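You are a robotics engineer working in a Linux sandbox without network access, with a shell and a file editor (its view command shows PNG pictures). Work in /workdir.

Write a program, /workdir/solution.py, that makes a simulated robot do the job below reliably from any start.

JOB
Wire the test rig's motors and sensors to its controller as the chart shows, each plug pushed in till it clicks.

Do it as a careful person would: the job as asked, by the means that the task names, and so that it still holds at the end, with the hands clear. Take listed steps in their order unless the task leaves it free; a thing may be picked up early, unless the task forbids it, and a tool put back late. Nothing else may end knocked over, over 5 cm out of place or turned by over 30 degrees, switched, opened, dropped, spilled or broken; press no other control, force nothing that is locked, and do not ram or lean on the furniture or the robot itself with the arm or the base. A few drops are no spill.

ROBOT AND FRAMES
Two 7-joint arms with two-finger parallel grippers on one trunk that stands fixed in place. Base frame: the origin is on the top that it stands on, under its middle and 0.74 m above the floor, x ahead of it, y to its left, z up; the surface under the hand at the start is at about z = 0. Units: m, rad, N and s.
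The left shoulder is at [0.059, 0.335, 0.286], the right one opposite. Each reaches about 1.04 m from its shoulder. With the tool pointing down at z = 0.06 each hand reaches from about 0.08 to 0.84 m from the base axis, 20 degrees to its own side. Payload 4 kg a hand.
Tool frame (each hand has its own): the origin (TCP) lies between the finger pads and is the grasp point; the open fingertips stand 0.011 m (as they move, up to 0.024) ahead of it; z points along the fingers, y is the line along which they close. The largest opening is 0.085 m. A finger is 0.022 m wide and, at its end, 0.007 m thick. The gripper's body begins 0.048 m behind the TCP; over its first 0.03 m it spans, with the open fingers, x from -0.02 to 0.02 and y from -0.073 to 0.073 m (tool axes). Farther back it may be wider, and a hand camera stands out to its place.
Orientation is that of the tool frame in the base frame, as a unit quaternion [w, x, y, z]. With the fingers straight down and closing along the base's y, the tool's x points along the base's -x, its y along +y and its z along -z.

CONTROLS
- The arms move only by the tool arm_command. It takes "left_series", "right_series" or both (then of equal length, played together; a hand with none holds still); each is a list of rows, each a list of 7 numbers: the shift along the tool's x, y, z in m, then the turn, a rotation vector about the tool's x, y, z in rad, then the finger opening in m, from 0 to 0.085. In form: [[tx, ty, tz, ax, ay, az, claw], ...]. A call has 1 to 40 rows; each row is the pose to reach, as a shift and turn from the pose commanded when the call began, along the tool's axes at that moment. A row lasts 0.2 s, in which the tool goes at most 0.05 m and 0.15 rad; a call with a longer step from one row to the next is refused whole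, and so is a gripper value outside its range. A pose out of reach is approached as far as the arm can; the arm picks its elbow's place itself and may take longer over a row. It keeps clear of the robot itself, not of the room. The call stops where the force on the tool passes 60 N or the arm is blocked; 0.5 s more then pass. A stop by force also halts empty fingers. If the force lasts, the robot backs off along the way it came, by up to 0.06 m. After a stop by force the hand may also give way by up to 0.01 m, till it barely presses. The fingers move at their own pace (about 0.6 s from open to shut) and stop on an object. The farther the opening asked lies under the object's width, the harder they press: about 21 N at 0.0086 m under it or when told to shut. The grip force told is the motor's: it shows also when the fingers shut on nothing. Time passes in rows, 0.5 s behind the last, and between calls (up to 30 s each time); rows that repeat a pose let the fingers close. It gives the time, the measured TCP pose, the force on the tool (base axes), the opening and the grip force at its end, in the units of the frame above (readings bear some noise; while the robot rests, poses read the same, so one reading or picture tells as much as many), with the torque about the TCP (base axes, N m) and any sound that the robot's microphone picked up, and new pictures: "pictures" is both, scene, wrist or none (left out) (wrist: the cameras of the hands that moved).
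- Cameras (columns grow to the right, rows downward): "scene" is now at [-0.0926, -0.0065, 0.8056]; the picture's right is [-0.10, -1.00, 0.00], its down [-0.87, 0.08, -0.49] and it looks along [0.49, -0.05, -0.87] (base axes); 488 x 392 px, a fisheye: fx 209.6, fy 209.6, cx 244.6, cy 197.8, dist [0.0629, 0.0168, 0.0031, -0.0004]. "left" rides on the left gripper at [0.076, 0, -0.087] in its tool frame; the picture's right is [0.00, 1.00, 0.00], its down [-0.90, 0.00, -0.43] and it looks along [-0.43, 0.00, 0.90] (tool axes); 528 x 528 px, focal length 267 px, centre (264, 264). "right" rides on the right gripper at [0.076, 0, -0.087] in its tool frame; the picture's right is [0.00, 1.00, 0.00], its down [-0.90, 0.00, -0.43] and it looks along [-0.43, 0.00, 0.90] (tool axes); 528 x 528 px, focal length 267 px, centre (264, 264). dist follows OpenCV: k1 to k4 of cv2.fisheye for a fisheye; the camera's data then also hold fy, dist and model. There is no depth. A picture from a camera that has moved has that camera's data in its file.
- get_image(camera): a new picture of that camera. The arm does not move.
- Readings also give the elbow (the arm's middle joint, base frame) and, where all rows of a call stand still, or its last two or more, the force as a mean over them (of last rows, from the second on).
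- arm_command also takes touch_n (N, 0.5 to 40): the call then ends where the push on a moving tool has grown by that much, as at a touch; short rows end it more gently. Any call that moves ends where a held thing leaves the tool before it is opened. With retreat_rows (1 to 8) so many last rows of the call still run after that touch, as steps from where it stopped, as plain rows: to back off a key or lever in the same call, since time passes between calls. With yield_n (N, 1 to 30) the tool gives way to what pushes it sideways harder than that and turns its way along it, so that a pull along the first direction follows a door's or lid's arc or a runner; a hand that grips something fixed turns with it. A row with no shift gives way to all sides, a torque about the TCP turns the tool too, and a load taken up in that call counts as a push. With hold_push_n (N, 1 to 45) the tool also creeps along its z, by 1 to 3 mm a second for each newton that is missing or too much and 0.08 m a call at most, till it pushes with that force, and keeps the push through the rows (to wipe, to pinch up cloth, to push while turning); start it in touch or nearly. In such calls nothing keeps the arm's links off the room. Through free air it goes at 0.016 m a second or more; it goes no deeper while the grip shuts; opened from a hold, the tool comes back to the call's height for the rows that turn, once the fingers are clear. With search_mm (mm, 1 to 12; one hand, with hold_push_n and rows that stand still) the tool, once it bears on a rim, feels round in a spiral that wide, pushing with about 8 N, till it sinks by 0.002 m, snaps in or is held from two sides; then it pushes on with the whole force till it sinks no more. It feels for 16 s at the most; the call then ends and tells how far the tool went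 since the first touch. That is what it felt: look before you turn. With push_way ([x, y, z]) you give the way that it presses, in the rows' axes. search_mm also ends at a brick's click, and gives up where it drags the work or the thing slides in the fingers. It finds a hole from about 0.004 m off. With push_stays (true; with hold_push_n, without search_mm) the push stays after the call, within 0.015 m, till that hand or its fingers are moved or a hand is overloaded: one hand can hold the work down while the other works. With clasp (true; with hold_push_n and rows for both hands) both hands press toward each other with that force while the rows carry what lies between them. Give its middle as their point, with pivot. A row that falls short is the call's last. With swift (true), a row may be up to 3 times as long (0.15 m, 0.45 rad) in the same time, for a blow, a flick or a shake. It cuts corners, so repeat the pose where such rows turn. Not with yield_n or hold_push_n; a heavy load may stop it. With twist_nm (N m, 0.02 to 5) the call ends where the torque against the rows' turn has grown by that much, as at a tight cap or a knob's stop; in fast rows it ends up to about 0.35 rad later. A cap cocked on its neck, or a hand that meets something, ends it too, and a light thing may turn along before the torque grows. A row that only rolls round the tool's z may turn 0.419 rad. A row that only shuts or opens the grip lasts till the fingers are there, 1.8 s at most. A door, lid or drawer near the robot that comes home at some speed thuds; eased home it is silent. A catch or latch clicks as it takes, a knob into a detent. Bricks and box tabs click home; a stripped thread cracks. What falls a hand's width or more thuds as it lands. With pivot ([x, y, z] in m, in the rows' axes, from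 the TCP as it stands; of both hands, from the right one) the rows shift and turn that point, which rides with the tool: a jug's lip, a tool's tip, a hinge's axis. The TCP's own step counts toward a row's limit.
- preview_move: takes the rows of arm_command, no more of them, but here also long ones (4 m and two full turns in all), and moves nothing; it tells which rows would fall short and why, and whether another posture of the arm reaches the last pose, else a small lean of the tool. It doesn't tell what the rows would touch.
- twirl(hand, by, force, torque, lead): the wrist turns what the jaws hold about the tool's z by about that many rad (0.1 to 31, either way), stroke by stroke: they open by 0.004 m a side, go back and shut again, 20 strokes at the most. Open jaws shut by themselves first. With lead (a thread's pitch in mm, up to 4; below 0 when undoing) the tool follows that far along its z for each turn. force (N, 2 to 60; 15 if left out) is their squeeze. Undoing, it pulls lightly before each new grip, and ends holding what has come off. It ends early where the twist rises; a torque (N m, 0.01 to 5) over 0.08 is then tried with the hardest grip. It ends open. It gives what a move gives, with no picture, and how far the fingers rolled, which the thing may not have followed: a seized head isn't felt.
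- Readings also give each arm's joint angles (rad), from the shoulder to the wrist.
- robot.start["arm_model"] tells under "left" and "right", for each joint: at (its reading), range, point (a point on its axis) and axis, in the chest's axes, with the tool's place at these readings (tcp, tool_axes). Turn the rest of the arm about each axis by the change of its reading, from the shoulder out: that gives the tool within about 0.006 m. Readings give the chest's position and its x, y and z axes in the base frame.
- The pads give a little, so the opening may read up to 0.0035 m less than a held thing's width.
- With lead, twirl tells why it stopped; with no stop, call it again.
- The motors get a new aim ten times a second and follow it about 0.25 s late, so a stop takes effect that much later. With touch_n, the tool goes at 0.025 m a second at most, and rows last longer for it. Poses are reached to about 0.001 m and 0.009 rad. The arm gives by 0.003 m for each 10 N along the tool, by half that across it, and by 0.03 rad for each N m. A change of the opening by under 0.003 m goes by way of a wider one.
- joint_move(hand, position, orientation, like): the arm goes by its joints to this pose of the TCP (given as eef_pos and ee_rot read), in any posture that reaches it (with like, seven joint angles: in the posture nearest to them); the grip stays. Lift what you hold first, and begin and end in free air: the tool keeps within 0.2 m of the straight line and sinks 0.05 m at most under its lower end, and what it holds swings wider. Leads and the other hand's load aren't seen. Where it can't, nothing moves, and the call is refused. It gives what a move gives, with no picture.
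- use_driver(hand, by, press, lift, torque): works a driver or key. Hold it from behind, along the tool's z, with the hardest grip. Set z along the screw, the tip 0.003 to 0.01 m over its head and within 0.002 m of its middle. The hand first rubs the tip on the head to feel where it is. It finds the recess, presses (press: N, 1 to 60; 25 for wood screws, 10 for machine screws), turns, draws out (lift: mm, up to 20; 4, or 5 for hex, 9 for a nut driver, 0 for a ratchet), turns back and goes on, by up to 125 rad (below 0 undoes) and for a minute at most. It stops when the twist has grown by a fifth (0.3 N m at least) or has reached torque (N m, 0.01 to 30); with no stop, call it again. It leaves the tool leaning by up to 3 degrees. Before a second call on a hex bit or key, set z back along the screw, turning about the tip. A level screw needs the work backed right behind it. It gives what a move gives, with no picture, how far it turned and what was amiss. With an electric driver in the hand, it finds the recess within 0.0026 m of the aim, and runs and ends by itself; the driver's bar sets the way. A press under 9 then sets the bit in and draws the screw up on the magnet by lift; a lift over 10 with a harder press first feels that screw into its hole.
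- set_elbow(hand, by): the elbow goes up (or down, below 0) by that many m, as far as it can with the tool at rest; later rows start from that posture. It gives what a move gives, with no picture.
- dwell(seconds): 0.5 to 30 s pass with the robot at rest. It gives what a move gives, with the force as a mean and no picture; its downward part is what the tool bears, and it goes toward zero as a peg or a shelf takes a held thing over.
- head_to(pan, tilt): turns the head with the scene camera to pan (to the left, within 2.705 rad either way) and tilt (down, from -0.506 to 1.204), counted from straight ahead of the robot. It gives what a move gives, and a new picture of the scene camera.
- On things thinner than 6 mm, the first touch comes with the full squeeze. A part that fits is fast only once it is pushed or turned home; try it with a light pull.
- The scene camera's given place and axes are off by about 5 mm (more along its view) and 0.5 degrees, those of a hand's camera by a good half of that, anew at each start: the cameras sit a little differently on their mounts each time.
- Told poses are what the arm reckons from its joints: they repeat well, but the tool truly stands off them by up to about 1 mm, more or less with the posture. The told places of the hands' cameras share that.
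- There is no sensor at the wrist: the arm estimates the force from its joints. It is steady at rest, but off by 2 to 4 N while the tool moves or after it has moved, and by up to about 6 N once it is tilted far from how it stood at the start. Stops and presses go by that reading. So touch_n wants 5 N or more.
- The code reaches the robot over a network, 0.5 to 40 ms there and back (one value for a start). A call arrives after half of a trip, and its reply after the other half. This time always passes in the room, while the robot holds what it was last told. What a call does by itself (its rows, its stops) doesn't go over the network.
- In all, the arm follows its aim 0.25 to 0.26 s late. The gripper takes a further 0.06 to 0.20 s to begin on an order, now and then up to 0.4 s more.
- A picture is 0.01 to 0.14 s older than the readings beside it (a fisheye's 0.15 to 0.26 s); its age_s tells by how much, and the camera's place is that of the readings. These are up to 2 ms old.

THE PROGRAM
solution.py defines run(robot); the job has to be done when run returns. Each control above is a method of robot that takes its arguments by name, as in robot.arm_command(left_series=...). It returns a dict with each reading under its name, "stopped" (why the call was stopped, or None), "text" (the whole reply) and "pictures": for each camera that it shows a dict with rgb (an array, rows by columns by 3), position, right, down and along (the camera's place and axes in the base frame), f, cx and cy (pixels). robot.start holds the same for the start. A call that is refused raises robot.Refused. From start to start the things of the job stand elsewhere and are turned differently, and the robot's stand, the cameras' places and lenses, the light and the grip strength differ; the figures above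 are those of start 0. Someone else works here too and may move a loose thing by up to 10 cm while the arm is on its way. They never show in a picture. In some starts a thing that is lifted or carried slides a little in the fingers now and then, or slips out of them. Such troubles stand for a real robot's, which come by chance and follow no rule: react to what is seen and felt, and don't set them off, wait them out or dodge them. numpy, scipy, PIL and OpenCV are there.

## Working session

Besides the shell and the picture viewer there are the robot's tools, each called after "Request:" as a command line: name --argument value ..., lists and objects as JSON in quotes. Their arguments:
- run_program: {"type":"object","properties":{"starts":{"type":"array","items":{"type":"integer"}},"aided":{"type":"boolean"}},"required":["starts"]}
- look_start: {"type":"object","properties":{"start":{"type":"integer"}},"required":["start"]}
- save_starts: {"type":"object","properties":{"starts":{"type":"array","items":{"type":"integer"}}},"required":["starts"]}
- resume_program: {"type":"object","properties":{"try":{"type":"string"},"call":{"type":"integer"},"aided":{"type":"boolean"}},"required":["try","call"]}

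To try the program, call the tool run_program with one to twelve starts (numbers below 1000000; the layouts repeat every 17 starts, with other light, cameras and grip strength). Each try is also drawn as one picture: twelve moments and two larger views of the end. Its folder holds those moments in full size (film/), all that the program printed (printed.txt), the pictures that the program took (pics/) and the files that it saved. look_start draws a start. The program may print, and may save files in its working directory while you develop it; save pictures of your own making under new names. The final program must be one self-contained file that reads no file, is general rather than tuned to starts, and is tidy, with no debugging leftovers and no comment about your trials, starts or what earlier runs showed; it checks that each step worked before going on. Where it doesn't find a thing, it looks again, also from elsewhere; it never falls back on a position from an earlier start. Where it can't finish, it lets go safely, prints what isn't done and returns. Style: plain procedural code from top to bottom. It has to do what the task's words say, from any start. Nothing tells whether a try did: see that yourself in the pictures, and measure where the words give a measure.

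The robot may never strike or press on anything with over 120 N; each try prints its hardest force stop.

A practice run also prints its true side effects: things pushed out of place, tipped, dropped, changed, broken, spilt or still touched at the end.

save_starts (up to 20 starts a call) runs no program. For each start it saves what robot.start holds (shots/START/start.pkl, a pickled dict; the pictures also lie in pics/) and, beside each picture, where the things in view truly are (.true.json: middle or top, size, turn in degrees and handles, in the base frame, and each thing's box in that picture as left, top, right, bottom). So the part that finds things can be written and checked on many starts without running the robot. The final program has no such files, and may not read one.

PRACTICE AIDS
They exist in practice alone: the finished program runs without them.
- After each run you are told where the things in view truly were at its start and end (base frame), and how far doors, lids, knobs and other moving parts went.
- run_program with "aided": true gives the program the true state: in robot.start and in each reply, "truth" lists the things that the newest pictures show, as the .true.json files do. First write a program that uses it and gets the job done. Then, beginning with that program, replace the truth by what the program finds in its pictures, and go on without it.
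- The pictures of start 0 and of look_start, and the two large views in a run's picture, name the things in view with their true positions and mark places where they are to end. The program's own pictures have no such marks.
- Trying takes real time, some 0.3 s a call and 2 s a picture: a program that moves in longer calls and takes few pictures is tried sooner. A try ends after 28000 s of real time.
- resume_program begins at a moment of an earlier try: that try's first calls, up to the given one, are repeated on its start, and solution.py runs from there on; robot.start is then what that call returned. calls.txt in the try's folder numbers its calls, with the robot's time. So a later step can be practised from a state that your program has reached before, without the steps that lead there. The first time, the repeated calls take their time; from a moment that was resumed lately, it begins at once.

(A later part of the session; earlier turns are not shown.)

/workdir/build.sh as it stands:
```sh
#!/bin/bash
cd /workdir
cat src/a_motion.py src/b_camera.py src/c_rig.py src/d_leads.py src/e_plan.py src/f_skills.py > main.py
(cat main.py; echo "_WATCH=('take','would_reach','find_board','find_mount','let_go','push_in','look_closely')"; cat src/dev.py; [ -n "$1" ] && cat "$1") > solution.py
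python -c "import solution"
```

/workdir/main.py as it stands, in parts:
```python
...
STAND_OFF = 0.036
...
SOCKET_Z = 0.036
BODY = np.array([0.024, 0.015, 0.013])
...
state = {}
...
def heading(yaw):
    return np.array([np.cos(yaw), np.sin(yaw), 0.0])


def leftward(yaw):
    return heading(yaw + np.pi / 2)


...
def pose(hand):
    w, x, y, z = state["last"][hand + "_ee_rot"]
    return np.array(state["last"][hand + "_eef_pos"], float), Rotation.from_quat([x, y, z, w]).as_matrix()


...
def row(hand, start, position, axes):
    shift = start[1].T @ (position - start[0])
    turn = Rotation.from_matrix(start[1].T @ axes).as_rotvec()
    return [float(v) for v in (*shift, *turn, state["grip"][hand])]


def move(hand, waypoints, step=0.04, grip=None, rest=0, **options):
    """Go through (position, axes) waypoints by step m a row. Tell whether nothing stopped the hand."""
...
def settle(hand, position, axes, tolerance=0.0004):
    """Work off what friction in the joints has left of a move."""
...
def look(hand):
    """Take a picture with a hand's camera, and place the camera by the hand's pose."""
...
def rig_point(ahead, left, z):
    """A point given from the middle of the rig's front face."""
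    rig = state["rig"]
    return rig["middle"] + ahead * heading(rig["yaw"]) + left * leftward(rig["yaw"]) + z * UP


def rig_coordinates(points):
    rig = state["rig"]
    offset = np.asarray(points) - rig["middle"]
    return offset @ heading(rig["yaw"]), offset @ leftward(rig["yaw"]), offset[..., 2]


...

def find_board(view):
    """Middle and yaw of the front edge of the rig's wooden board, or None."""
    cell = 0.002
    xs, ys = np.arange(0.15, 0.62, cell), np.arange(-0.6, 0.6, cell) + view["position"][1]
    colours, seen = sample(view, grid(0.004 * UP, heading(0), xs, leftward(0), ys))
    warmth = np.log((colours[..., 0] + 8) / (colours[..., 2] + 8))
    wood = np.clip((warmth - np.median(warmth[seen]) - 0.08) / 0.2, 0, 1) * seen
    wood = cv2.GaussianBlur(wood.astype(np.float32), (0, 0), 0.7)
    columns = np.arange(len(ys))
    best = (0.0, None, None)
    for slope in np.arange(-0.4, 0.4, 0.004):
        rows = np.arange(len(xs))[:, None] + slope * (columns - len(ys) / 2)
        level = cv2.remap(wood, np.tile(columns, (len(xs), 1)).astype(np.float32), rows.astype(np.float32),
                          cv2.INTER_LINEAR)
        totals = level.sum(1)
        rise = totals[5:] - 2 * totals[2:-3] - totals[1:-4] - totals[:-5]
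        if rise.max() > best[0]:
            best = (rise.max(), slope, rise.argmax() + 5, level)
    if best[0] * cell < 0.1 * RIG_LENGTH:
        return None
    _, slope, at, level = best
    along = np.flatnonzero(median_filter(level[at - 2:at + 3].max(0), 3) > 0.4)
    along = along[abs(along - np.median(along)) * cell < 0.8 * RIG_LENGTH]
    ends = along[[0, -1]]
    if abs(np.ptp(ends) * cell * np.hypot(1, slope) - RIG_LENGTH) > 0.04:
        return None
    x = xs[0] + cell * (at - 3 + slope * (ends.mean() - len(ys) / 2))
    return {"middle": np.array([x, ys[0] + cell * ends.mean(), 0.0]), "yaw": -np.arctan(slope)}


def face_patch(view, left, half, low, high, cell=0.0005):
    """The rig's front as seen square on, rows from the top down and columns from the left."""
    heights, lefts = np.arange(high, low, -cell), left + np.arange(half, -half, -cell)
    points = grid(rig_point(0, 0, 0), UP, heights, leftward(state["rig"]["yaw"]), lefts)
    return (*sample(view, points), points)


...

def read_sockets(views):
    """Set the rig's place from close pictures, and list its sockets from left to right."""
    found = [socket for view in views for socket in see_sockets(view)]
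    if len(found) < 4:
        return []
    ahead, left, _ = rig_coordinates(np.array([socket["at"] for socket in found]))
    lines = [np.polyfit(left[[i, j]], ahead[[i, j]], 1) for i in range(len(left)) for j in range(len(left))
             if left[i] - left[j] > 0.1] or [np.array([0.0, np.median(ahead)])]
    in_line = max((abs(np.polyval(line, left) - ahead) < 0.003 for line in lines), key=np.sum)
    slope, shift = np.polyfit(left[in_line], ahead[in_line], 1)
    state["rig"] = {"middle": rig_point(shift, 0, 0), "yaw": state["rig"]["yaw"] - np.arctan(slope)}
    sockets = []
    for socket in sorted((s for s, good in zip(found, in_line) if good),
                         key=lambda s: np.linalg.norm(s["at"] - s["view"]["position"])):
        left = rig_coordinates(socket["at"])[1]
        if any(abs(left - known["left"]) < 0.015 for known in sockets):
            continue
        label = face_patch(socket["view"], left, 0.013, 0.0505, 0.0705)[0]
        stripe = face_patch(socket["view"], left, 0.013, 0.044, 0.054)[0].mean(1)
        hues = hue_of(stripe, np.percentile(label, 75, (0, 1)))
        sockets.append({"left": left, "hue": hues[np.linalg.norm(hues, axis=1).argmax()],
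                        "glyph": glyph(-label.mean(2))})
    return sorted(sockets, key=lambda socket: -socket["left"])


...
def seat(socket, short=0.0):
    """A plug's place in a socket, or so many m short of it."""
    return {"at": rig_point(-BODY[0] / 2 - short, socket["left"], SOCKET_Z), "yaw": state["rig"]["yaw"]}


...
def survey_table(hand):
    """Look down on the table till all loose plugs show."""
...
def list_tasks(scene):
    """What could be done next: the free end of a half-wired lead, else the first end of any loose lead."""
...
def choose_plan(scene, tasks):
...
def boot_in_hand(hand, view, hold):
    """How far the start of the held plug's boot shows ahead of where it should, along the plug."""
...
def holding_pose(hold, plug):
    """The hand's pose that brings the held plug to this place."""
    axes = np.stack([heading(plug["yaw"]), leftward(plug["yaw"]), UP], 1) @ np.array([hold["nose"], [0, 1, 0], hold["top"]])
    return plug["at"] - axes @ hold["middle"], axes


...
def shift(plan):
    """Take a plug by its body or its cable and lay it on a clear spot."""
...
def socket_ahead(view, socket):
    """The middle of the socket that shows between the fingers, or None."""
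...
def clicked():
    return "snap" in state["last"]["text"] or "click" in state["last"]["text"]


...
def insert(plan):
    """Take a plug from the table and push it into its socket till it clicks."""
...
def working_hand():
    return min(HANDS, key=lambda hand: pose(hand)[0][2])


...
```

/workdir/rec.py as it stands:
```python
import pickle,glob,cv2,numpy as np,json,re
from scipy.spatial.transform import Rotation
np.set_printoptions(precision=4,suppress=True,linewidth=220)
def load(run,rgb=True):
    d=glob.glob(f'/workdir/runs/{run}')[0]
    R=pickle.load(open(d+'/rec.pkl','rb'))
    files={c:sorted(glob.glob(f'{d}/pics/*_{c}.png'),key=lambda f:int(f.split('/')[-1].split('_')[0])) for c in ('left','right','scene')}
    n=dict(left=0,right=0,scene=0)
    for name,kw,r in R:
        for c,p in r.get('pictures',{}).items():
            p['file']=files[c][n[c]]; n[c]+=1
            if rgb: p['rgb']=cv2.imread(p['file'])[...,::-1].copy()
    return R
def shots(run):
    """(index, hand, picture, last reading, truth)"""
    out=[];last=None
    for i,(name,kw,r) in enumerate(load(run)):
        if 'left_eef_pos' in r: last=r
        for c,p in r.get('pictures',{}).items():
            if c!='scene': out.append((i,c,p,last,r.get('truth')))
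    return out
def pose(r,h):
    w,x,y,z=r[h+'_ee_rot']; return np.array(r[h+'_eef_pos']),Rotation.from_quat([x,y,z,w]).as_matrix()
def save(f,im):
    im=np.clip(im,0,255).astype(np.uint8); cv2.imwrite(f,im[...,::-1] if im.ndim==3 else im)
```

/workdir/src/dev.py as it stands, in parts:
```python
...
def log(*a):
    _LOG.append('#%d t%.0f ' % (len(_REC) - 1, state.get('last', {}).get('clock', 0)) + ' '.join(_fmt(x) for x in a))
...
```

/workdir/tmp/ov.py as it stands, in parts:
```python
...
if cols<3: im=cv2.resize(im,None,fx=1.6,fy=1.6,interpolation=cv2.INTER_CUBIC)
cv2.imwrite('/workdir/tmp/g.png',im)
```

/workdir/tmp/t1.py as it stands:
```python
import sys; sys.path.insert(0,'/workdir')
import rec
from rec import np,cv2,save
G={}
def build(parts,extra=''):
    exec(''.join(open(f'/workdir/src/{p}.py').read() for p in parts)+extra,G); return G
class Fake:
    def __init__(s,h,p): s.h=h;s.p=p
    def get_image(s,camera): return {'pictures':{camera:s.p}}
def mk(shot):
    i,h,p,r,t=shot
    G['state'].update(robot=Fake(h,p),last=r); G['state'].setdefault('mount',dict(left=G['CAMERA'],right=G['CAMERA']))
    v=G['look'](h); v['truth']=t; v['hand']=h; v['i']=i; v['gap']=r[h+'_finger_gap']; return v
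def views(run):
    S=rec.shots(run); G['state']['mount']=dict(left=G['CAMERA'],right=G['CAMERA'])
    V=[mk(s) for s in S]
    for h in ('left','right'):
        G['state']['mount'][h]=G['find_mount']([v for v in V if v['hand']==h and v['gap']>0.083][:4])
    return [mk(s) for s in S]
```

View /workdir/runs/008_start0/film.png

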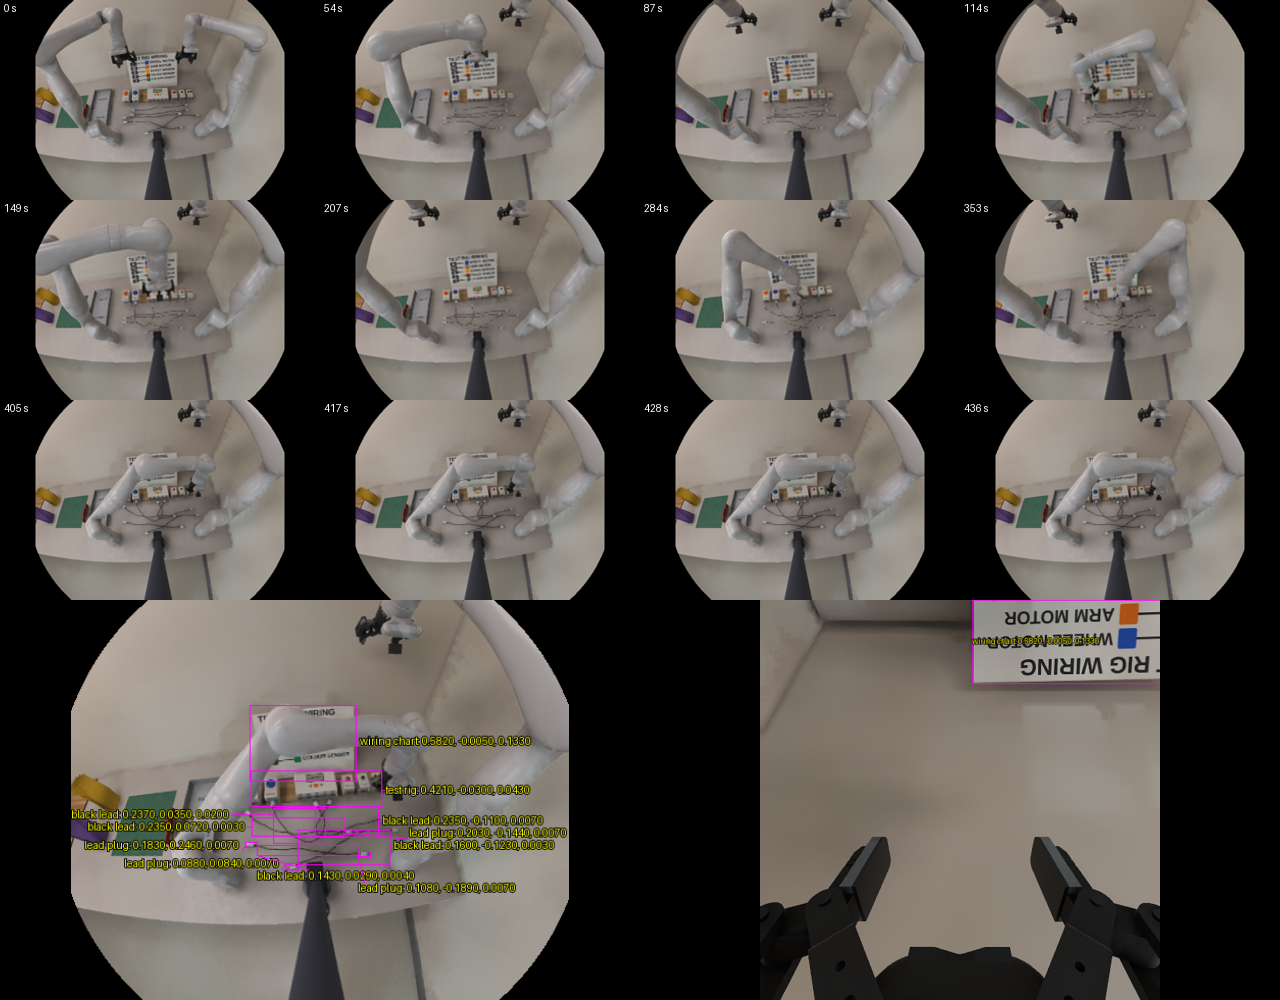

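```bash
cd /workdir && cat > tmp/exp1.py <<'E'

def push_in(hand, hold, home):
    h=hand; robot=state['robot']; way=heading(home['yaw']); lf=leftward(home['yaw']); socket=state['target']
    def rep(tag):
        d=pose(h)[0]-ph
        log(tag,np.round(np.array([d@way,d@lf,d[2]])*1000,1),np.array(state['last'][h+'_ft_force']),'SNAP' if clicked() else '')
    def rows(ds,**kw):
        st=pose(h)
        state['last']=robot.arm_command(**{h+'_series':[row(h,st,st[0]+d*way,st[1]) for d in ds]},**kw)
    for mode,dy in (('fast',0),('slow',0),('fast',0.001),('fast',-0.001),('slow',0.001),('slow',-0.001),('fast',0)):
        ph,ax=holding_pose(hold,home)
        p0=ph-0.0175*way+dy*lf
        move(h,[(p0,ax)],step=0.005); settle(h,p0,ax,0.0006); rep('PRE %s %s'%(mode,dy))
        move(h,[(p0+0.011*way,ax)],step=0.002,touch_n=8); rep(' in')
        for over in (0.006,0.009,0.012,0.015):
            d=(ph-pose(h)[0])@way+over
            rows([d,d,d-over-(0.002 if mode=='fast' else 0)] if mode=='fast' else list(np.linspace(0,d,8)[1:])+[d,d-over]); rep(' stroke %s'%over)
            if clicked(): break
            if mode=='fast': 
                move(h,[(ph-0.007*way+dy*lf,ax)],step=0.004); rep('  back')
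        rows([-0.03,-0.03]); rep(' out')
        move(h,[holding_pose(hold,seat(socket,STAND_OFF))],step=0.005,rest=1)
        view=look(h); mouth=socket_ahead(view,socket)
        log('slid',boot_in_hand(h,view,hold),'mouth',None if mouth is None else np.array(rig_coordinates(mouth)) - [0, socket["left"], 0])
        if mouth is None: break
        state['rig']['middle']=state['rig']['middle']+(mouth-rig_point(0,socket['left'],SOCKET_Z))
        home = {"at": mouth - BODY[0] / 2 * heading(state["rig"]["yaw"]), "yaw": state["rig"]["yaw"]}
    state['done']=True
    return False

def wire():
    k=-1 if state['rig']['middle'][1]<0.01 else 0
    state['target']=socket=state['sockets'][k]
    for _ in range(4):
        scene=survey_table(working_hand())
        tasks=[dict(t,socket=socket,cost=4*np.linalg.norm(t['plug']['at']-seat(socket)['at'])) for t in list_tasks(scene)]
        plan=choose_plan(scene,tasks)
        log('PLAN',plan['action'],plan['hand'],plan['held'],plan['pitch'],socket['left'])
        insert(plan) if plan['action']=='insert' else shift(plan)
        if state.get('done'): return
E
./build.sh tmp/exp1.py
```

```text
(no output)
```

Request:
run_program --starts '[0,10,1,12]' --aided true

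```text
start 0: the program ran to its end; ended at 127 s after 65 calls; force stops 0; side effects: none; picture: runs/009_start0/film.png
truly, at the start (base frame, m): black lead middle [0.16, -0.123, 0.003]; lead plug middle [0.088, 0.084, 0.007], turned 16.0 degrees; lead plug middle [0.186, -0.334, 0.007], turned 171.0 degrees; black lead middle [0.15, 0.028, 0.004]; lead plug middle [0.184, 0.243, 0.007], turned 2.0 degrees; lead plug middle [0.102, -0.185, 0.007], turned 178.0 degrees; black lead middle [0.217, 0.031, 0.003]; lead plug middle [0.22, 0.253, 0.007], turned -1.0 degrees; lead plug middle [0.216, -0.19, 0.007], turned -180.0 degrees; black lead middle [0.242, -0.035, 0.003]; lead plug middle [0.244, 0.187, 0.007], turned -1.0 degrees; black lead middle [0.286, -0.038, 0.003]; lead plug middle [0.281, 0.184, 0.007], turned 1.0 degrees; lead plug middle [0.291, -0.259, 0.007], turned -179.0 degrees; wiring chart middle [0.582, -0.005, 0.133], turned -88.0 degrees; test rig middle [0.401, -0.029, 0.043], turned -92.0 degrees
truly, at the end (base frame, m): black lead middle [0.156, -0.125, 0.003]; lead plug middle [0.088, 0.084, 0.007], turned 16.0 degrees; lead plug middle [0.186, -0.34, 0.007], turned 174.0 degrees; black lead middle [0.148, 0.03, 0.005]; lead plug middle [0.185, 0.246, 0.007], turned 1.0 degrees; lead plug middle [0.102, -0.185, 0.007], turned 176.0 degrees; black lead middle [0.217, 0.031, 0.003]; lead plug middle [0.22, 0.253, 0.007], turned -1.0 degrees; lead plug middle [0.218, -0.19, 0.007], turned -177.0 degrees; black lead middle [0.183, -0.066, 0.005]; lead plug middle [0.242, -0.258, 0.007], turned -172.0 degrees; black lead middle [0.286, -0.038, 0.003]; lead plug middle [0.291, -0.259, 0.007], turned -179.0 degrees
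[False, False, False, False, False, False, False, False, False, False]

start 10: the program ran to its end; ended at 76 s after 27 calls; force stops 0; side effects: none; picture: runs/009_start10/film.png
truly, at the start (base frame, m): black lead middle [0.127, -0.02, 0.003]; lead plug middle [0.137, 0.201, 0.007], turned -3.0 degrees; lead plug middle [0.117, -0.242, 0.007], turned 177.0 degrees; black lead middle [0.231, 0.022, 0.003]; lead plug middle [0.266, 0.24, 0.007], turned -8.0 degrees; lead plug middle [0.194, -0.194, 0.007], turned 177.0 degrees; black lead middle [0.297, -0.183, 0.004]; lead plug middle [0.329, 0.035, 0.007], turned -7.0 degrees; lead plug middle [0.277, -0.402, 0.007], turned -178.0 degrees; black lead middle [0.229, -0.096, 0.003]; lead plug middle [0.268, 0.122, 0.007], turned -10.0 degrees; lead plug middle [0.186, -0.313, 0.007], turned 167.0 degrees; black lead middle [0.296, -0.077, 0.003]; lead plug middle [0.296, 0.143, 0.007], turned -8.0 degrees; lead plug middle [0.298, -0.298, 0.007], turned 173.0 degrees; wiring chart middle [0.59, -0.074, 0.133], turned -91.0 degrees
truly, at the end (base frame, m): black lead middle [0.127, -0.02, 0.003]; lead plug middle [0.137, 0.201, 0.007], turned -3.0 degrees; lead plug middle [0.117, -0.242, 0.007], turned 177.0 degrees; black lead middle [0.231, 0.022, 0.003]; lead plug middle [0.266, 0.24, 0.007], turned -8.0 degrees; lead plug middle [0.194, -0.194, 0.007], turned 177.0 degrees; black lead middle [0.297, -0.183, 0.004]; lead plug middle [0.329, 0.035, 0.007], turned -7.0 degrees; lead plug middle [0.277, -0.402, 0.007], turned -178.0 degrees; black lead middle [0.229, -0.096, 0.003]; lead plug middle [0.268, 0.122, 0.007], turned -10.0 degrees; lead plug middle [0.186, -0.313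, 0.007], turned 167.0 degrees; black lead middle [0.296, -0.077, 0.003]; lead plug middle [0.296, 0.143, 0.007], turned -8.0 degrees; lead plug middle [0.298, -0.298, 0.007], turned 173.0 degrees; test rig middle [0.41, -0.094, 0.043], turned -89.0 degrees
Traceback (most recent call last):
  File "solution.py", line 1129, in run
    try: _run(_Proxy(robot))
         ~~~~^^^^^^^^^^^^^^^
  File "solution.py", line 1081, in run
    wire()
    ~~~~^^
  File "solution.py", line 1171, in wire
    log('PLAN',plan['action'],plan['hand'],plan['held'],plan['pitch'],socket['left'])
               ~~~~^^^^^^^^^^
TypeError: 'NoneType' object is not subscriptable

start 1: the program ran to its end; ended at 152 s after 97 calls; force stops 0; side effects: none; picture: runs/009_start1/film.png
truly, at the start (base frame, m): black lead middle [0.208, -0.042, 0.003]; lead plug middle [0.206, 0.177, 0.007], turned -5.0 degrees; lead plug middle [0.244, -0.259, 0.007], turned -170.0 degrees; black lead middle [0.23, 0.054, 0.004]; lead plug middle [0.244, 0.274, 0.007], turned 0.0 degrees; lead plug middle [0.186, -0.162, 0.007], turned 161.0 degrees; black lead middle [0.274, -0.02, 0.003]; lead plug middle [0.274, 0.202, 0.007], turned 0.0 degrees; lead plug middle [0.274, -0.241, 0.007], turned -180.0 degrees; black lead middle [0.31, 0.02, 0.003]; lead plug middle [0.31, 0.242, 0.007], turned 0.0 degrees; lead plug middle [0.31, -0.201, 0.007], turned -180.0 degrees; black lead middle [0.351, 0.017, 0.003]; lead plug middle [0.347, 0.238, 0.007], turned 1.0 degrees; lead plug middle [0.354, -0.205, 0.007], turned -179.0 degrees; test rig middle [0.448, 0.024, 0.043], turned -91.0 degrees
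truly, at the end (base frame, m): black lead middle [0.207, -0.041, 0.003]; lead plug middle [0.199, 0.178, 0.007], turned -1.0 degrees; lead plug middle [0.244, -0.259, 0.007], turned -170.0 degrees; black lead middle [0.219, 0.054, 0.004]; lead plug middle [0.231, 0.274, 0.007], turned -9.0 degrees; lead plug middle [0.186, -0.164, 0.007], turned 160.0 degrees; black lead middle [0.274, -0.02, 0.003]; lead plug middle [0.276, 0.202, 0.007], turned -3.0 degrees; lead plug middle [0.274, -0.241, 0.007], turned -180.0 degrees; black lead middle [0.242, 0.055, 0.007]; lead plug middle [0.309, 0.246, 0.008], turned -20.0 degrees; lead plug middle [0.315, -0.115, 0.007], turned -121.0 degrees; black lead middle [0.351, 0.017, 0.003]; lead plug middle [0.347, 0.238, 0.007], turned 1.0 degrees; lead plug middle [0.354, -0.205, 0.007], turned -179.0 degrees
[False, False, False, False, False, False, False, False, False, False]

start 12: the program ran to its end; ended at 237 s after 138 calls; force stops 0; side effects: none; picture: runs/009_start12/film.png
truly, at the start (base frame, m): black lead middle [0.169, 0.128, 0.003]; lead plug middle [0.2, 0.347, 0.007], turned -8.0 degrees; lead plug middle [0.137, -0.092, 0.007], turned 172.0 degrees; black lead middle [0.236, 0.218, 0.003]; lead plug middle [0.228, 0.439, 0.007], turned 2.0 degrees; lead plug middle [0.246, -0.004, 0.007], turned -177.0 degrees; black lead middle [0.246, 0.033, 0.003]; lead plug middle [0.273, 0.253, 0.007], turned -7.0 degrees; lead plug middle [0.219, -0.187, 0.007], turned 173.0 degrees; black lead middle [0.284, 0.054, 0.003]; lead plug middle [0.312, 0.274, 0.007], turned -7.0 degrees; lead plug middle [0.256, -0.166, 0.007], turned 173.0 degrees; black lead middle [0.377, -0.02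, 0.003]; lead plug middle [0.34, 0.198, 0.007], turned 10.0 degrees; lead plug middle [0.414, -0.239, 0.007], turned -170.0 degrees; cleaning caddy middle [0.38, 0.585, 0.023], turned -90.0 degrees
truly, at the end (base frame, m): black lead middle [0.159, 0.128, 0.003]; lead plug middle [0.186, 0.347, 0.007], turned -12.0 degrees; lead plug middle [0.137, -0.092, 0.007], turned 172.0 degrees; black lead middle [0.2, 0.205, 0.005]; lead plug middle [0.338, 0.284, 0.007], turned -103.0 degrees; lead plug middle [0.211, 0.017, 0.007], turned 179.0 degrees; black lead middle [0.19, -0.089, 0.003]; lead plug middle [0.273, 0.092, 0.009], turned -62.0 degrees; lead plug middle [0.217, -0.301, 0.007], turned -165.0 degrees; black lead middle [0.283, -0.071, 0.003]; lead plug middle [0.244, -0.279, 0.007], turned 150.0 degrees; black lead middle [0.377, -0.02, 0.003]
[False, False, False, False, False, False, False, False, False, False]
```

```bash
cd /workdir; for s in 0 1 12; do echo == $s; python tmp/lg.py 009_start$s | cut -c1-130 | grep -v "heard: snap" | head -75; done
```

```text
== 0
#0 RIG (0.401, -0.029, -92.0)
#4 REFUSED joint_move it found no way there; nothing moved
#5 REFUSED joint_move it found no way there; nothing moved
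#10 REFUSED joint_move it found no way there; nothing moved
#31 t72 PLAN insert left [ 0.241 -0.252 0.006] yaw:-1.570 0.080 -0.265
#40 t92 slid -0.0001 mouth [-0. -0.0005 0.036 ]
#44 t96 PRE fast 0 [-17.2 0.4 0.1] [-1.1 0.4 0.6]
#45 t97 in [-8.5 0. -0.2] [-3.7 2.3 2.4]
#46 t98 stroke 0.006 [-0.2 0.2 -0.4] [-1.7 0.2 0.2] SNAP
#47 heard: pop
#47 t99 out [-29.9 0.3 -0.8] [-0.7 1.2 -0.3]
#49 t101 slid 0.0001 mouth [-0.0025 0. 0.036 ]
#53 t105 PRE slow 0 [-16.8 0.7 -0.8] [-0.4 1. -0.4]
#54 t107 in [-8.8 0.3 -0.3] [-3.6 1.8 -0.7]
#55 t109 stroke 0.006 [ 0.6 0. -0.4] [-2.4 -1.2 -2.2] SNAP
#56 RIG (0.394, -0.029, -93.0)
#56 heard: pop
#56 t110 out [-27.9 0.8 0.8] [-0.7 0.9 1.1]
#58 t111 slid -0.0001 mouth None
#58 t111 end False [-0.0392 0.0017 0.0001] [-0.5 1.1 0.4]
#65 t127 real time 249.7738 cpu 7.3693
== 1
#0 RIG (0.448, 0.024, -91.0)
#8 REFUSED joint_move it found no way there; nothing moved
#9 REFUSED joint_move it found no way there; nothing moved
#10 REFUSED joint_move it found no way there; nothing moved
#30 t64 PLAN insert right [0.309 0.239 0.006] yaw:1.585 0.080 0.264
#38 t79 slid -0.0003 mouth [ 0.0007 -0.0005 0.036 ]
#39 t80 PRE fast 0 [-17.7 0.2 -0.4] [-0.2 3.2 0.7]
#40 t82 in [-9.1 0.5 -0.1] [-3. 0.8 1. ]
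#41 t83 stroke 0.006 [-0. 0.7 -0.1] [-0.5 4.2 1.2] SNAP
#42 heard: pop
#42 t84 out [-29.1 -0.1 0.1] [-1.3 -0.4 1. ]
#44 t85 slid -0.0003 mouth [-0.007 -0.0014 0.036 ]
#48 t88 PRE slow 0 [-17.1 -0.1 1. ] [-1. 1.2 2.5]
#49 row 6 (right hand): TOUCH 
#49 t90 in [-11.4 -0.5 -0.2] [0.1 1.8 1.9]
#50 t92 stroke 0.006 [-3.3 0.7 -0.2] [-5. 1.6 3.4]
#51 t95 stroke 0.009 [ 0.7 0.6 -0. ] [-5.2 1.5 4. ] SNAP
#52 heard: pop
#52 t96 out [-26. -0.6 -0.4] [ 2. -0.5 0.8]
#54 t97 slid -0.0003 mouth [-0.0058 -0.0009 0.036 ]
#56 t99 PRE fast 0.001 [-17.2 1.3 0.4] [1.4 0.8 1.5]
#57 t101 in [-9.1 0.9 -0.1] [-3.2 -0.2 2.6]
#58 t102 stroke 0.006 [ 0.3 0.5 -0.3] [-3.7 -0.1 2.2] SNAP
#59 heard: pop
#59 t103 out [-28.3 0.9 0.5] [ 0.7 -0.1 0.1]
#61 t104 slid -0.0003 mouth [-0.0052 -0.0014 0.036 ]
#65 t107 PRE fast -0.001 [-17.6 -0.4 0.2] [-1.6 -0.8 0.2]
#66 t109 in [-9.1 0.2 -0. ] [-2.9 2.7 0.8]
#67 t110 stroke 0.006 [0. 0.3 0.1] [-0.4 4.3 1. ] SNAP
#68 heard: pop
#68 t111 out [-30. -1.6 -0.9] [0.6 1. 1.5]
#70 t112 slid -0.0003 mouth [-0.0063 -0.0013 0.036 ]
#72 t114 PRE slow 0.001 [-17.3 0.5 0.1] [-0.3 1.7 0.9]
#73 t116 in [-9. 0.9 -0. ] [-3.3 1. 0.2]
#74 t118 stroke 0.006 [0.4 1.1 0.1] [-4.2 2. 1.9] SNAP
#75 heard: pop
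#75 t119 out [-26.6 0.9 -0.2] [ 0.9 -0.7 0.2]
#77 t120 slid -0.0003 mouth [-0.002 0. 0.036]
#79 t122 PRE slow -0.001 [-17.4 -1. 0.3] [-0.3 2. 3.3]
#80 t124 in [-9.3 -0.1 0.1] [-4.3 3.9 3. ]
#81 t126 stroke 0.006 [0.4 0.4 0.2] [-4.7 5.1 1.7] SNAP
#82 heard: pop
#82 t127 out [-26.3 -1.8 0.1] [-0.7 2.2 3.8]
#84 t128 slid -0.0001 mouth [-0.0063 -0.0018 0.036 ]
#85 t129 PRE fast 0 [-17.3 0.4 0.2] [1.2 2.6 3. ]
#86 t131 in [-8.9 0.6 -0. ] [-2.8 0.2 2.3]
#87 t132 stroke 0.006 [-0.2 0.9 -0.2] [-0.9 2.8 1.1] SNAP
#88 heard: pop
#88 t133 out [-29.7 -0.3 -0.3] [2.6 1.6 3.5]
#90 t134 slid -0.0001 mouth [-0.0081 -0.0018 0.036 ]
#90 t134 end False [-0.0695 -0.0045 0.0008] [3.1 1.9 3.6]
#92 RIG (0.426, 0.022, -87.0)
#93 row 5 (right hand): TOUCH 
#97 t152 real time 344.4059 cpu 8.1647
== 12
#1 RIG (0.448, 0.132, -88.0)
#4 REFUSED joint_move it found no way there; nothing moved
#28 t72 PLAN shift right [0.313 0.271 0.006] yaw:1.419 0.080 0.263
#42 t92 PLAN shift right [0.273 0.250 0.006] yaw:1.419 0.080 0.263
#58 t121 PLAN shift right [0.227 0.424 0.006] yaw:1.525 0.300 0.263
#75 t161 PLAN insert left [0.334 0.285 0.006] yaw:0.286 0.000 0.263
#84 t173 slid -0.0001 mouth [ 0.003 -0. 0.036]
#87 t176 PRE fast 0 [-17.3 0.3 -0.2] [ 0. -2. -0.1]
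#88 t178 in [-8. -0.5 -0.1] [-3.2 -0.2 -1.8]
#89 t179 stroke 0.006 [ 0.8 -0.3 -0.3] [ 0.9 -0.9 -2.1] SNAP
#90 heard: pop
#90 t180 out [-31.2 -0.5 0.2] [ 1. -0.7 -0.5]
#92 t181 slid 0.0001 mouth [ 0.0006 -0.0005 0.036 ]
#93 t182 PRE slow 0 [-17.5 -0.3 0.1] [-0.3 -1.1 -1.5]
#94 t184 in [-7.6 -0.3 -0.2] [-4.7 -1.8 1. ]
#95 t186 stroke 0.006 [-0.5 -0.3 0. ] [-4.6 -1.8 0.9] SNAP
#96 heard: pop
#96 t187 out [-28.3 0.8 -0.3] [ 0.4 -0.9 -1.6]
#98 t188 slid -0.0001 mouth [-0.0012 -0.0005 0.036 ]
#99 t190 PRE fast 0.001 [-17.3 0.9 -0.4] [ 0.1 -0.6 -1.1]
#100 t192 in [-9. 0.3 0.1] [-4.6 -3.1 -0.6]
#101 t193 stroke 0.006 [ 0.3 0.3 -0.3] [-2.1 -4.1 -1.5] SNAP
#102 heard: pop
#102 t194 out [-29.2 1. 0.3] [ 0.4 -0.1 0. ]
#104 t195 slid -0.0003 mouth [-0.0071 -0.0008 0.036 ]
#105 t196 PRE fast -0.001 [-17.3 -1.1 0. ] [-1.2 -1. -0.5]
#106 t198 in [-8.9 -0. -0.1] [-5. -0.3 1.5]
#107 t199 stroke 0.006 [ 1. -0.1 -0.2] [-0.7 1.8 -1.1] SNAP
#108 heard: pop
#108 t200 out [-29. -1.2 0.6] [ 0.4 -0.1 -0.7]
#110 t201 slid -0.0001 mouth [-0.0034 -0.0004 0.036 ]
#111 t202 PRE slow 0.001 [-17.4 1. 0.1] [-1.2 -0.8 -0.8]
#112 t204 in [-8.5 0.6 0.2] [-5.7 -3.2 0.9]
#113 t206 stroke 0.006 [0.1 0.6 0.1] [-5.6 -3. 0.2] SNAP
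#114 heard: pop
#114 t207 out [-28. 1.4 0. ] [ 0.3 -1.6 0. ]
#116 t208 slid -0.0003 mouth [-0.0017 0. 0.036 ]
#120 t212 PRE slow -0.001 [-17.6 -1.3 0.7] [-0.3 -1.2 -0.6]
#121 t213 in [-8.2 -0.4 -0.1] [-5.3 1.4 0.8]
#122 t216 stroke 0.006 [ 0.6 -0.1 -0.2] [-2.6 2.1 0.7] SNAP
#123 heard: pop
#123 t216 out [-27.7 -1.2 -0.5] [-0.4 -1.1 -0.9]
#125 t218 slid -0.0001 mouth [-0.0028 0. 0.036 ]
#126 t219 PRE fast 0 [-17.7 -0. -0.3] [-0.8 -1.5 -0.1]
#127 t221 in [-8.3 -0.5 -0.3] [-4.4 -2. 1. ]
#128 t222 stroke 0.006 [ 1.1 -0.1 -0.3] [ 1.4 0. -1.3] SNAP
#129 heard: pop
#129 t223 out [-29.9 -0.3 0.8] [ 1.3 -0.8 0.3]
#131 t224 slid -0.0003 mouth [-0.0034 -0.0014 0.036 ]
#131 t224 end False [-0.0544 -0.0052 -0.0008] [ 1.3 -0.9 -0.7]
#133 RIG (0.437, 0.131, -85.0)
#138 t237 real time 521.9862 cpu 27.6259
```

```bash
cd /workdir && cat > tmp/t4.py <<'E'
from t1 import *
build(['a_motion','b_camera','c_rig','d_leads'])
g=type('g',(),G)
S=G['state']
V=views('009_start1')
ov=[v for v in V if v['tcp'][2]>0.3 and v['tcp'][0]<0.3]
S['rig']=G['find_board'](ov[0]); print(S['rig'])
cl=[v for v in V if abs(v['tcp'][2]-0.13)<0.005][:3]
so=G['read_sockets'](cl); print(S['rig'],[round(s['left'],3) for s in so])
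ims=[]
for v in cl:
    c,seen,p=G['face_patch'](v,0,0.33,-0.005,0.09,0.0004)
    ims.append(c)
for v in cl+ov[1:2]:
    p=G['grid'](G['rig_point'](0,0,0.072),G['heading'](S['rig']['yaw']),np.arange(0.07,-0.01,-0.0004),G['leftward'](S['rig']['yaw']),np.arange(0.33,-0.33,-0.0004))
    ims.append(G['sample'](v,p)[0])
im=np.ascontiguousarray(np.vstack(ims))
for l in np.arange(-0.32,0.33,0.02):
    x=int((0.33-l)/0.0004); cv2.line(im,(x,0),(x,im.shape[0]),(0,255,255) if abs(round(l*100))%10 else (255,0,0),1) if abs(round(l*100))%10==0 else cv2.line(im,(x,0),(x,12),(0,255,255),1)
    cv2.putText(im,'%d'%round(l*100),(x-8,24),0,0.4,(255,255,0),1)
save('/workdir/tmp/g.png',im)
E
cd tmp && python t4.py
```

```text
{'middle': array([0.3901, 0.0252, 0.    ]), 'yaw': np.float64(-0.027992686106814237)}
{'middle': array([0.3881, 0.0252, 0.    ]), 'yaw': np.float64(-0.024568100943643565)} [np.float64(0.265), np.float64(0.185), np.float64(0.066), np.float64(0.033), np.float64(0.0), np.float64(-0.033), np.float64(-0.066), np.float64(-0.135), np.float64(-0.199), np.float64(-0.264)]
```

View /workdir/tmp/g.png

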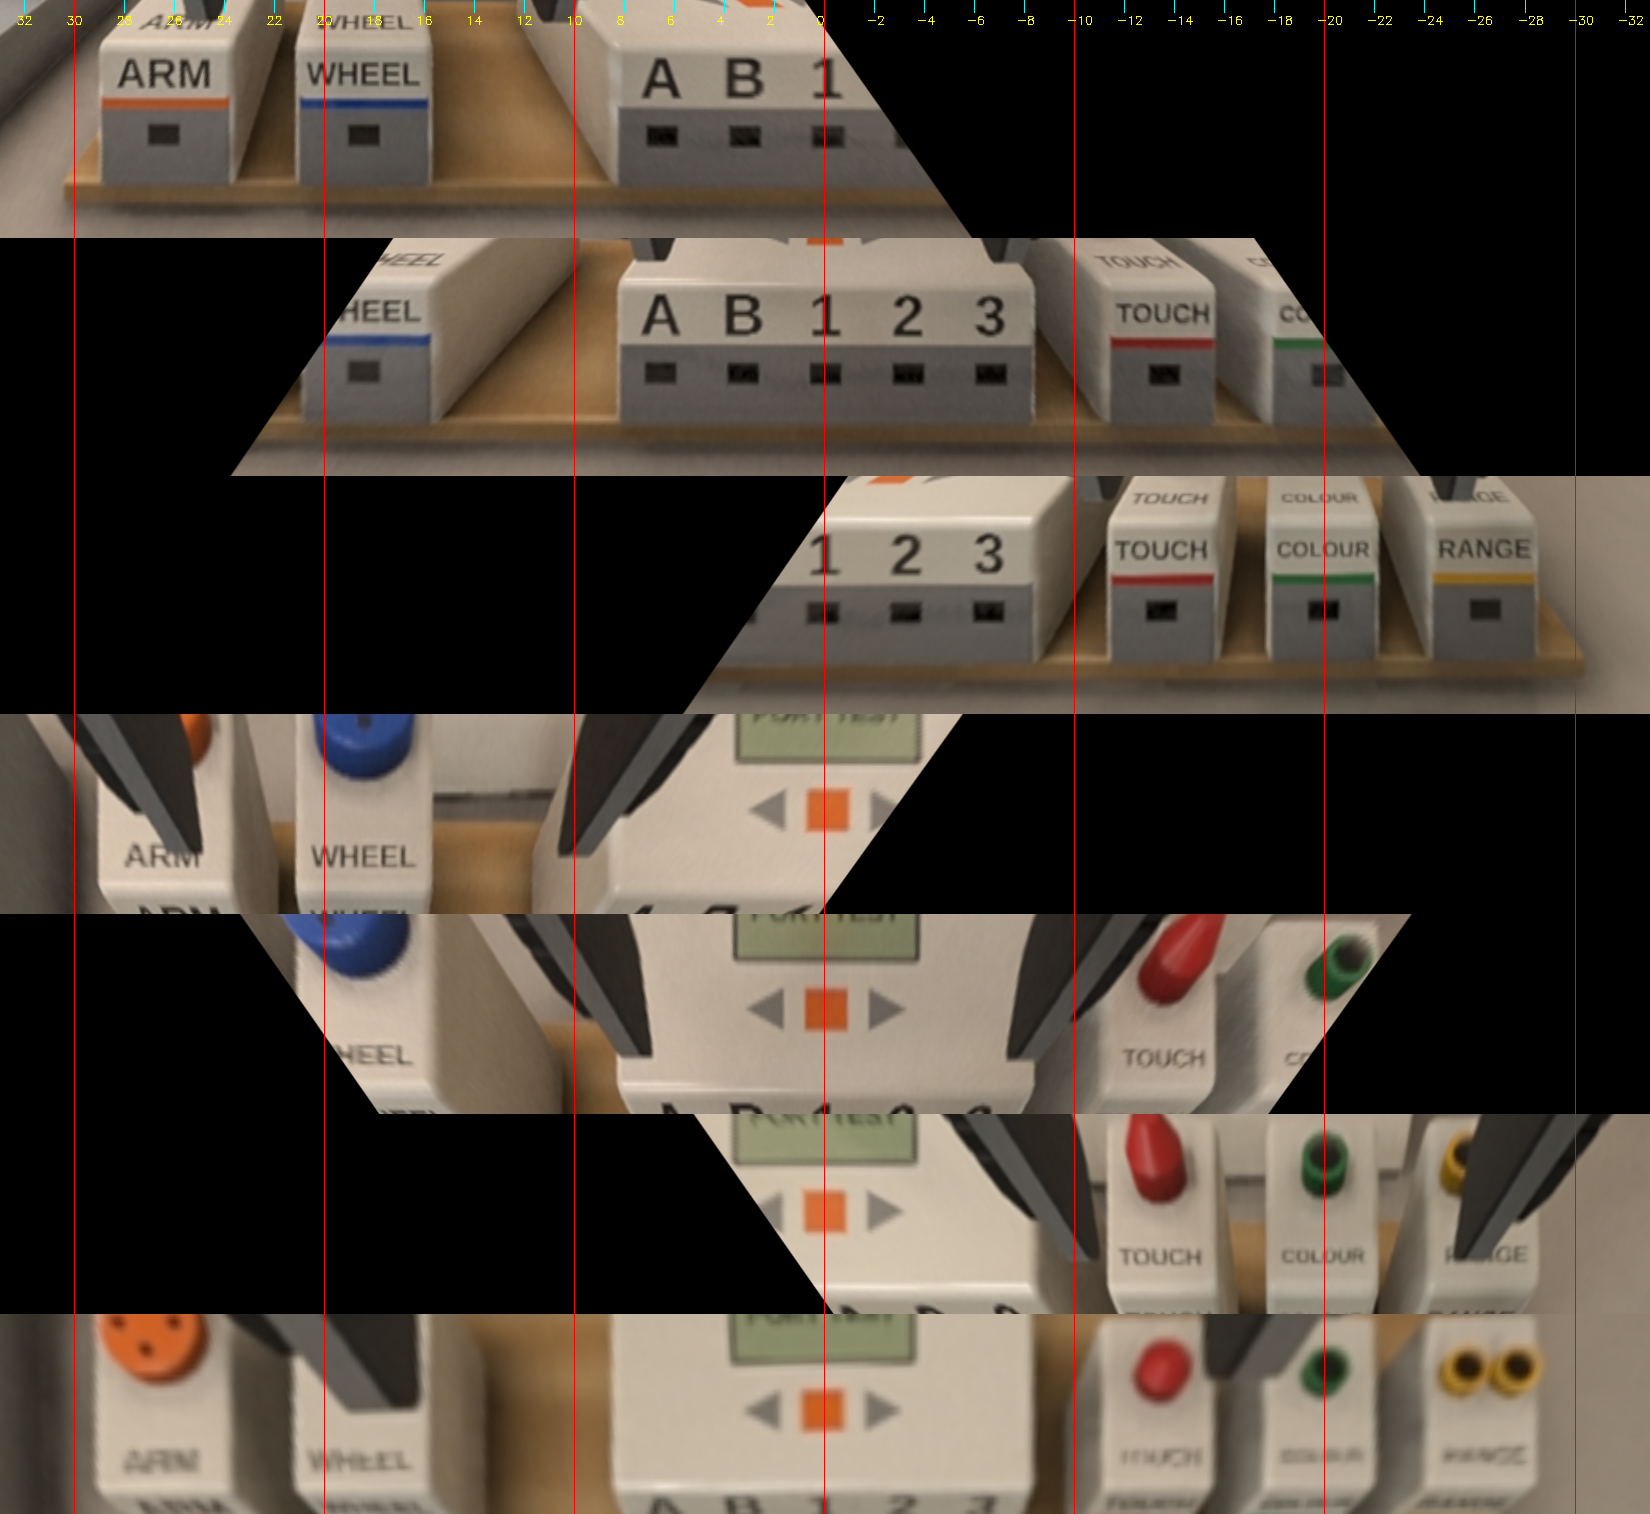

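```bash
cd /workdir/tmp && cat > t5.py <<'E'
from t1 import *
import time
build(['a_motion','b_camera','c_rig','d_leads'])
S=G['state']
for run in sys.argv[1:]:
    V=views(run)
    ov=[v for v in V if v['tcp'][2]>0.3 and v['tcp'][0]<0.33 and v['gap']>0.08]
    S['rig']=G['find_board'](ov[0])
    cl=[v for v in V if abs(v['tcp'][2]-0.13)<0.005][:3]
    so=G['read_sockets'](cl); print(run,S['rig'])
    out=[]
    for v in ov:
        t0=time.time(); b=G['find_board'](v)
        t=[t['centre'][0] for t in v['truth'] if t['name']=='test rig']
        if b is None: out.append('%d None'%v['i']); continue
        ends=np.array([b['middle']+s*0.265*G['leftward'](b['yaw']) for s in (1,-1)])
        a,l,_=G['rig_coordinates'](ends)
        out.append('%d%s %.1f %.1f l%.1f %s'%(v['i'],v['hand'][0],a[0]*1e3,a[1]*1e3,l.mean()*1e3,t))
    print('; '.join(out), time.time()-t0)
E
python t5.py 007_start0 007_start10 007_start12 007_start1
```

```text
007_start0 {'middle': array([ 0.3427, -0.0264,  0.    ]), 'yaw': np.float64(-0.03359675125212609)}
15r 1.4 2.3 l0.0 [0.401]; 30l 0.7 1.5 l0.3 [0.401]; 52r 0.8 1.6 l-0.6 [0.401]; 71l 0.7 1.6 l0.6 [0.401]; 94l 0.7 1.6 l1.0 [0.401]; 117r 2.8 3.6 l-0.8 [0.402]; 137r 3.8 2.5 l-0.1 [0.403]; 157l 2.7 3.5 l1.4 [0.403]; 177l 2.7 3.5 l1.3 [0.403]; 200r 2.8 3.7 l-1.2 [0.404]; 215l 3.7 2.5 l2.6 [0.404]; 236l 5.4 59.1 l-3.9 [0.432]; 238l 6.3 57.9 l-3.0 []; 240 None; 242l 6.5 58.1 l-1.7 [0.432]; 248l 5.3 59.0 l-3.1 [0.432]; 250l 6.3 57.9 l-3.0 []; 252 None; 254l 5.1 58.8 l-2.8 [0.432]; 260l 5.2 58.9 l-3.4 [0.432]; 262l 5.4 59.1 l-3.0 []; 264 None; 266l 4.9 58.6 l-1.9 [0.432]; 272l 5.4 59.1 l-4.4 [0.432]; 274l 5.3 59.0 l-3.3 []; 276 None; 278l 6.5 58.1 l-2.1 [0.432]; 293r 5.6 59.3 l-5.4 [0.432]; 295r 7.3 61.0 l-4.6 []; 297 None; 299r 5.0 58.7 l-4.4 [0.432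]; 316r 11.6 29.4 l26.2 [0.421]; 318r 11.6 29.4 l25.6 []; 320r 11.6 29.4 l25.3 [0.421]; 322 None; 341l 11.5 29.3 l28.4 [0.421]; 343l 11.5 29.3 l27.4 []; 345l 11.6 29.4 l24.2 [0.421]; 347 None; 366l 11.5 29.3 l27.5 [0.421]; 368l 11.5 29.3 l27.8 []; 370l 11.6 29.4 l25.6 [0.421]; 372 None; 390l 11.5 29.3 l28.5 [0.421]; 392l 11.5 29.3 l26.8 []; 394l 11.6 29.4 l25.3 [0.421]; 396 None; 410l 11.5 29.3 l28.5 [0.421]; 412l 11.5 29.3 l27.4 []; 414l 11.6 29.4 l26.1 [0.421]; 416 None 0.16525053977966309
007_start10 {'middle': array([ 0.3496, -0.0952,  0.    ]), 'yaw': np.float64(0.017040589617552983)}
12r 2.5 2.0 l-0.0 [0.41]; 27l -2.4 -0.8 l3.9 [0.41]; 50l -0.4 1.2 l3.7 [0.41]; 64r 2.6 2.1 l1.1 [0.41]; 86l -0.4 1.2 l3.2 [0.41]; 105l -0.4 1.2 l3.6 [0.41]; 120r 1.5 3.1 l0.6 [0.41]; 140r 1.5 3.1 l0.8 [0.41]; 158r 2.6 2.0 l-0.5 [0.411]; 163l -0.4 1.2 l4.2 [0.411]; 177l 0.7 0.1 l3.9 [0.411]; 197l 0.6 0.1 l4.8 [0.411]; 215r 2.6 2.1 l0.2 [0.411]; 235r 4.6 4.0 l0.3 [0.412]; 250l 0.7 0.1 l3.9 [0.412]; 270l 0.7 0.1 l4.4 [0.412]; 285l 0.7 0.1 l4.7 [0.412]; 306l 0.7 0.1 l5.0 [0.412]; 308l 2.7 2.1 l4.0 []; 314l 0.7 0.1 l5.1 [0.412]; 316l 2.7 2.1 l4.3 []; 322l 0.7 0.1 l5.0 [0.412]; 324l 2.7 2.1 l4.6 []; 337l 0.6 0.1 l3.5 [0.412]; 351l 0.7 0.1 l4.7 [0.412]; 353l 2.7 2.1 l4.1 []; 377l 3.8 1.1 l6.8 [0.413]; 401l 3.7 1.1 l7.0 [0.414]; 403l 4.7 4.1 l6.1 []; 427l 3.6 5.2 l5.1 [0.416]; 429l 4.6 8.2 l5.3 []; 431l 4.6 6.1 l4.9 [0.416]; 433 None 0.20281529426574707
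007_start12 {'middle': array([0.3886, 0.1301, 0.    ]), 'yaw': np.float64(0.04778230128100134)}
13r 1.1 -3.1 l0.0 []; 26l 3.2 -1.0 l-1.5 [0.448]; 46l 4.1 2.1 l-1.7 [0.449]; 62r 2.1 0.1 l-1.6 [0.449]; 85r 1.0 1.1 l-1.8 [0.45]; 106r 1.0 1.1 l-1.9 [0.45]; 127l 4.2 2.2 l-1.2 [0.45]; 146l 4.1 2.1 l-1.7 [0.45]; 168r 1.0 1.1 l-2.7 [0.45]; 187l 6.1 4.1 l-3.2 [0.451]; 207r 1.9 4.1 l-2.0 [0.451]; 223l 3.1 3.2 l-2.1 [0.451]; 238r 1.9 4.1 l-2.1 [0.451]; 259l 7.2 3.0 l-2.3 [0.453]; 277l 6.1 4.1 l-1.3 [0.453] 0.1810770034790039
007_start1 {'middle': array([0.388 , 0.0255, 0.    ]), 'yaw': np.float64(-0.02542054126190088)}
15r 3.7 0.3 l-0.0 [0.448]; 28l -1.5 1.3 l0.1 [0.448]; 41r 2.5 1.1 l-0.9 [0.448]; 63r 2.5 1.1 l-0.8 [0.448]; 84l -1.5 1.4 l-0.2 [0.448]; 104l -0.5 0.3 l1.5 [0.448]; 126r 2.5 1.1 l-1.4 [0.448]; 148r 3.6 0.1 l-1.3 [0.449]; 166l 1.5 2.3 l0.5 [0.449]; 187l 1.5 2.3 l0.3 [0.449]; 209r 3.5 0.0 l-0.7 [0.449]; 211r 3.5 0.1 l-0.7 [0.449]; 213r 3.6 0.1 l-0.1 [0.449]; 215r 3.5 0.0 l-0.9 [0.449] 0.21149086952209473
```

```bash
cd /workdir && python - <<'E'
import sys; sys.path.insert(0,'/workdir')
from rec import *
rows=[]
for run,i in (('007_start0',40),('007_start12',94),('007_start12',197),('007_start12',157),('007_start10',294),('007_start10',362)):
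    R=load(run,False)
    j=max(k for k in range(i) if R[k][2].get('pictures'))
    fs=[p['file'] for k in (j,i) for p in R[k][2]['pictures'].values()]
    rows.append(np.vstack([cv2.resize(cv2.imread(f)[::-1,::-1][125:265,229:299],None,fx=4,fy=4,interpolation=cv2.INTER_CUBIC) for f in fs]))
cv2.imwrite('tmp/g.png',np.hstack(rows))
E
```

```text
(no output)
```

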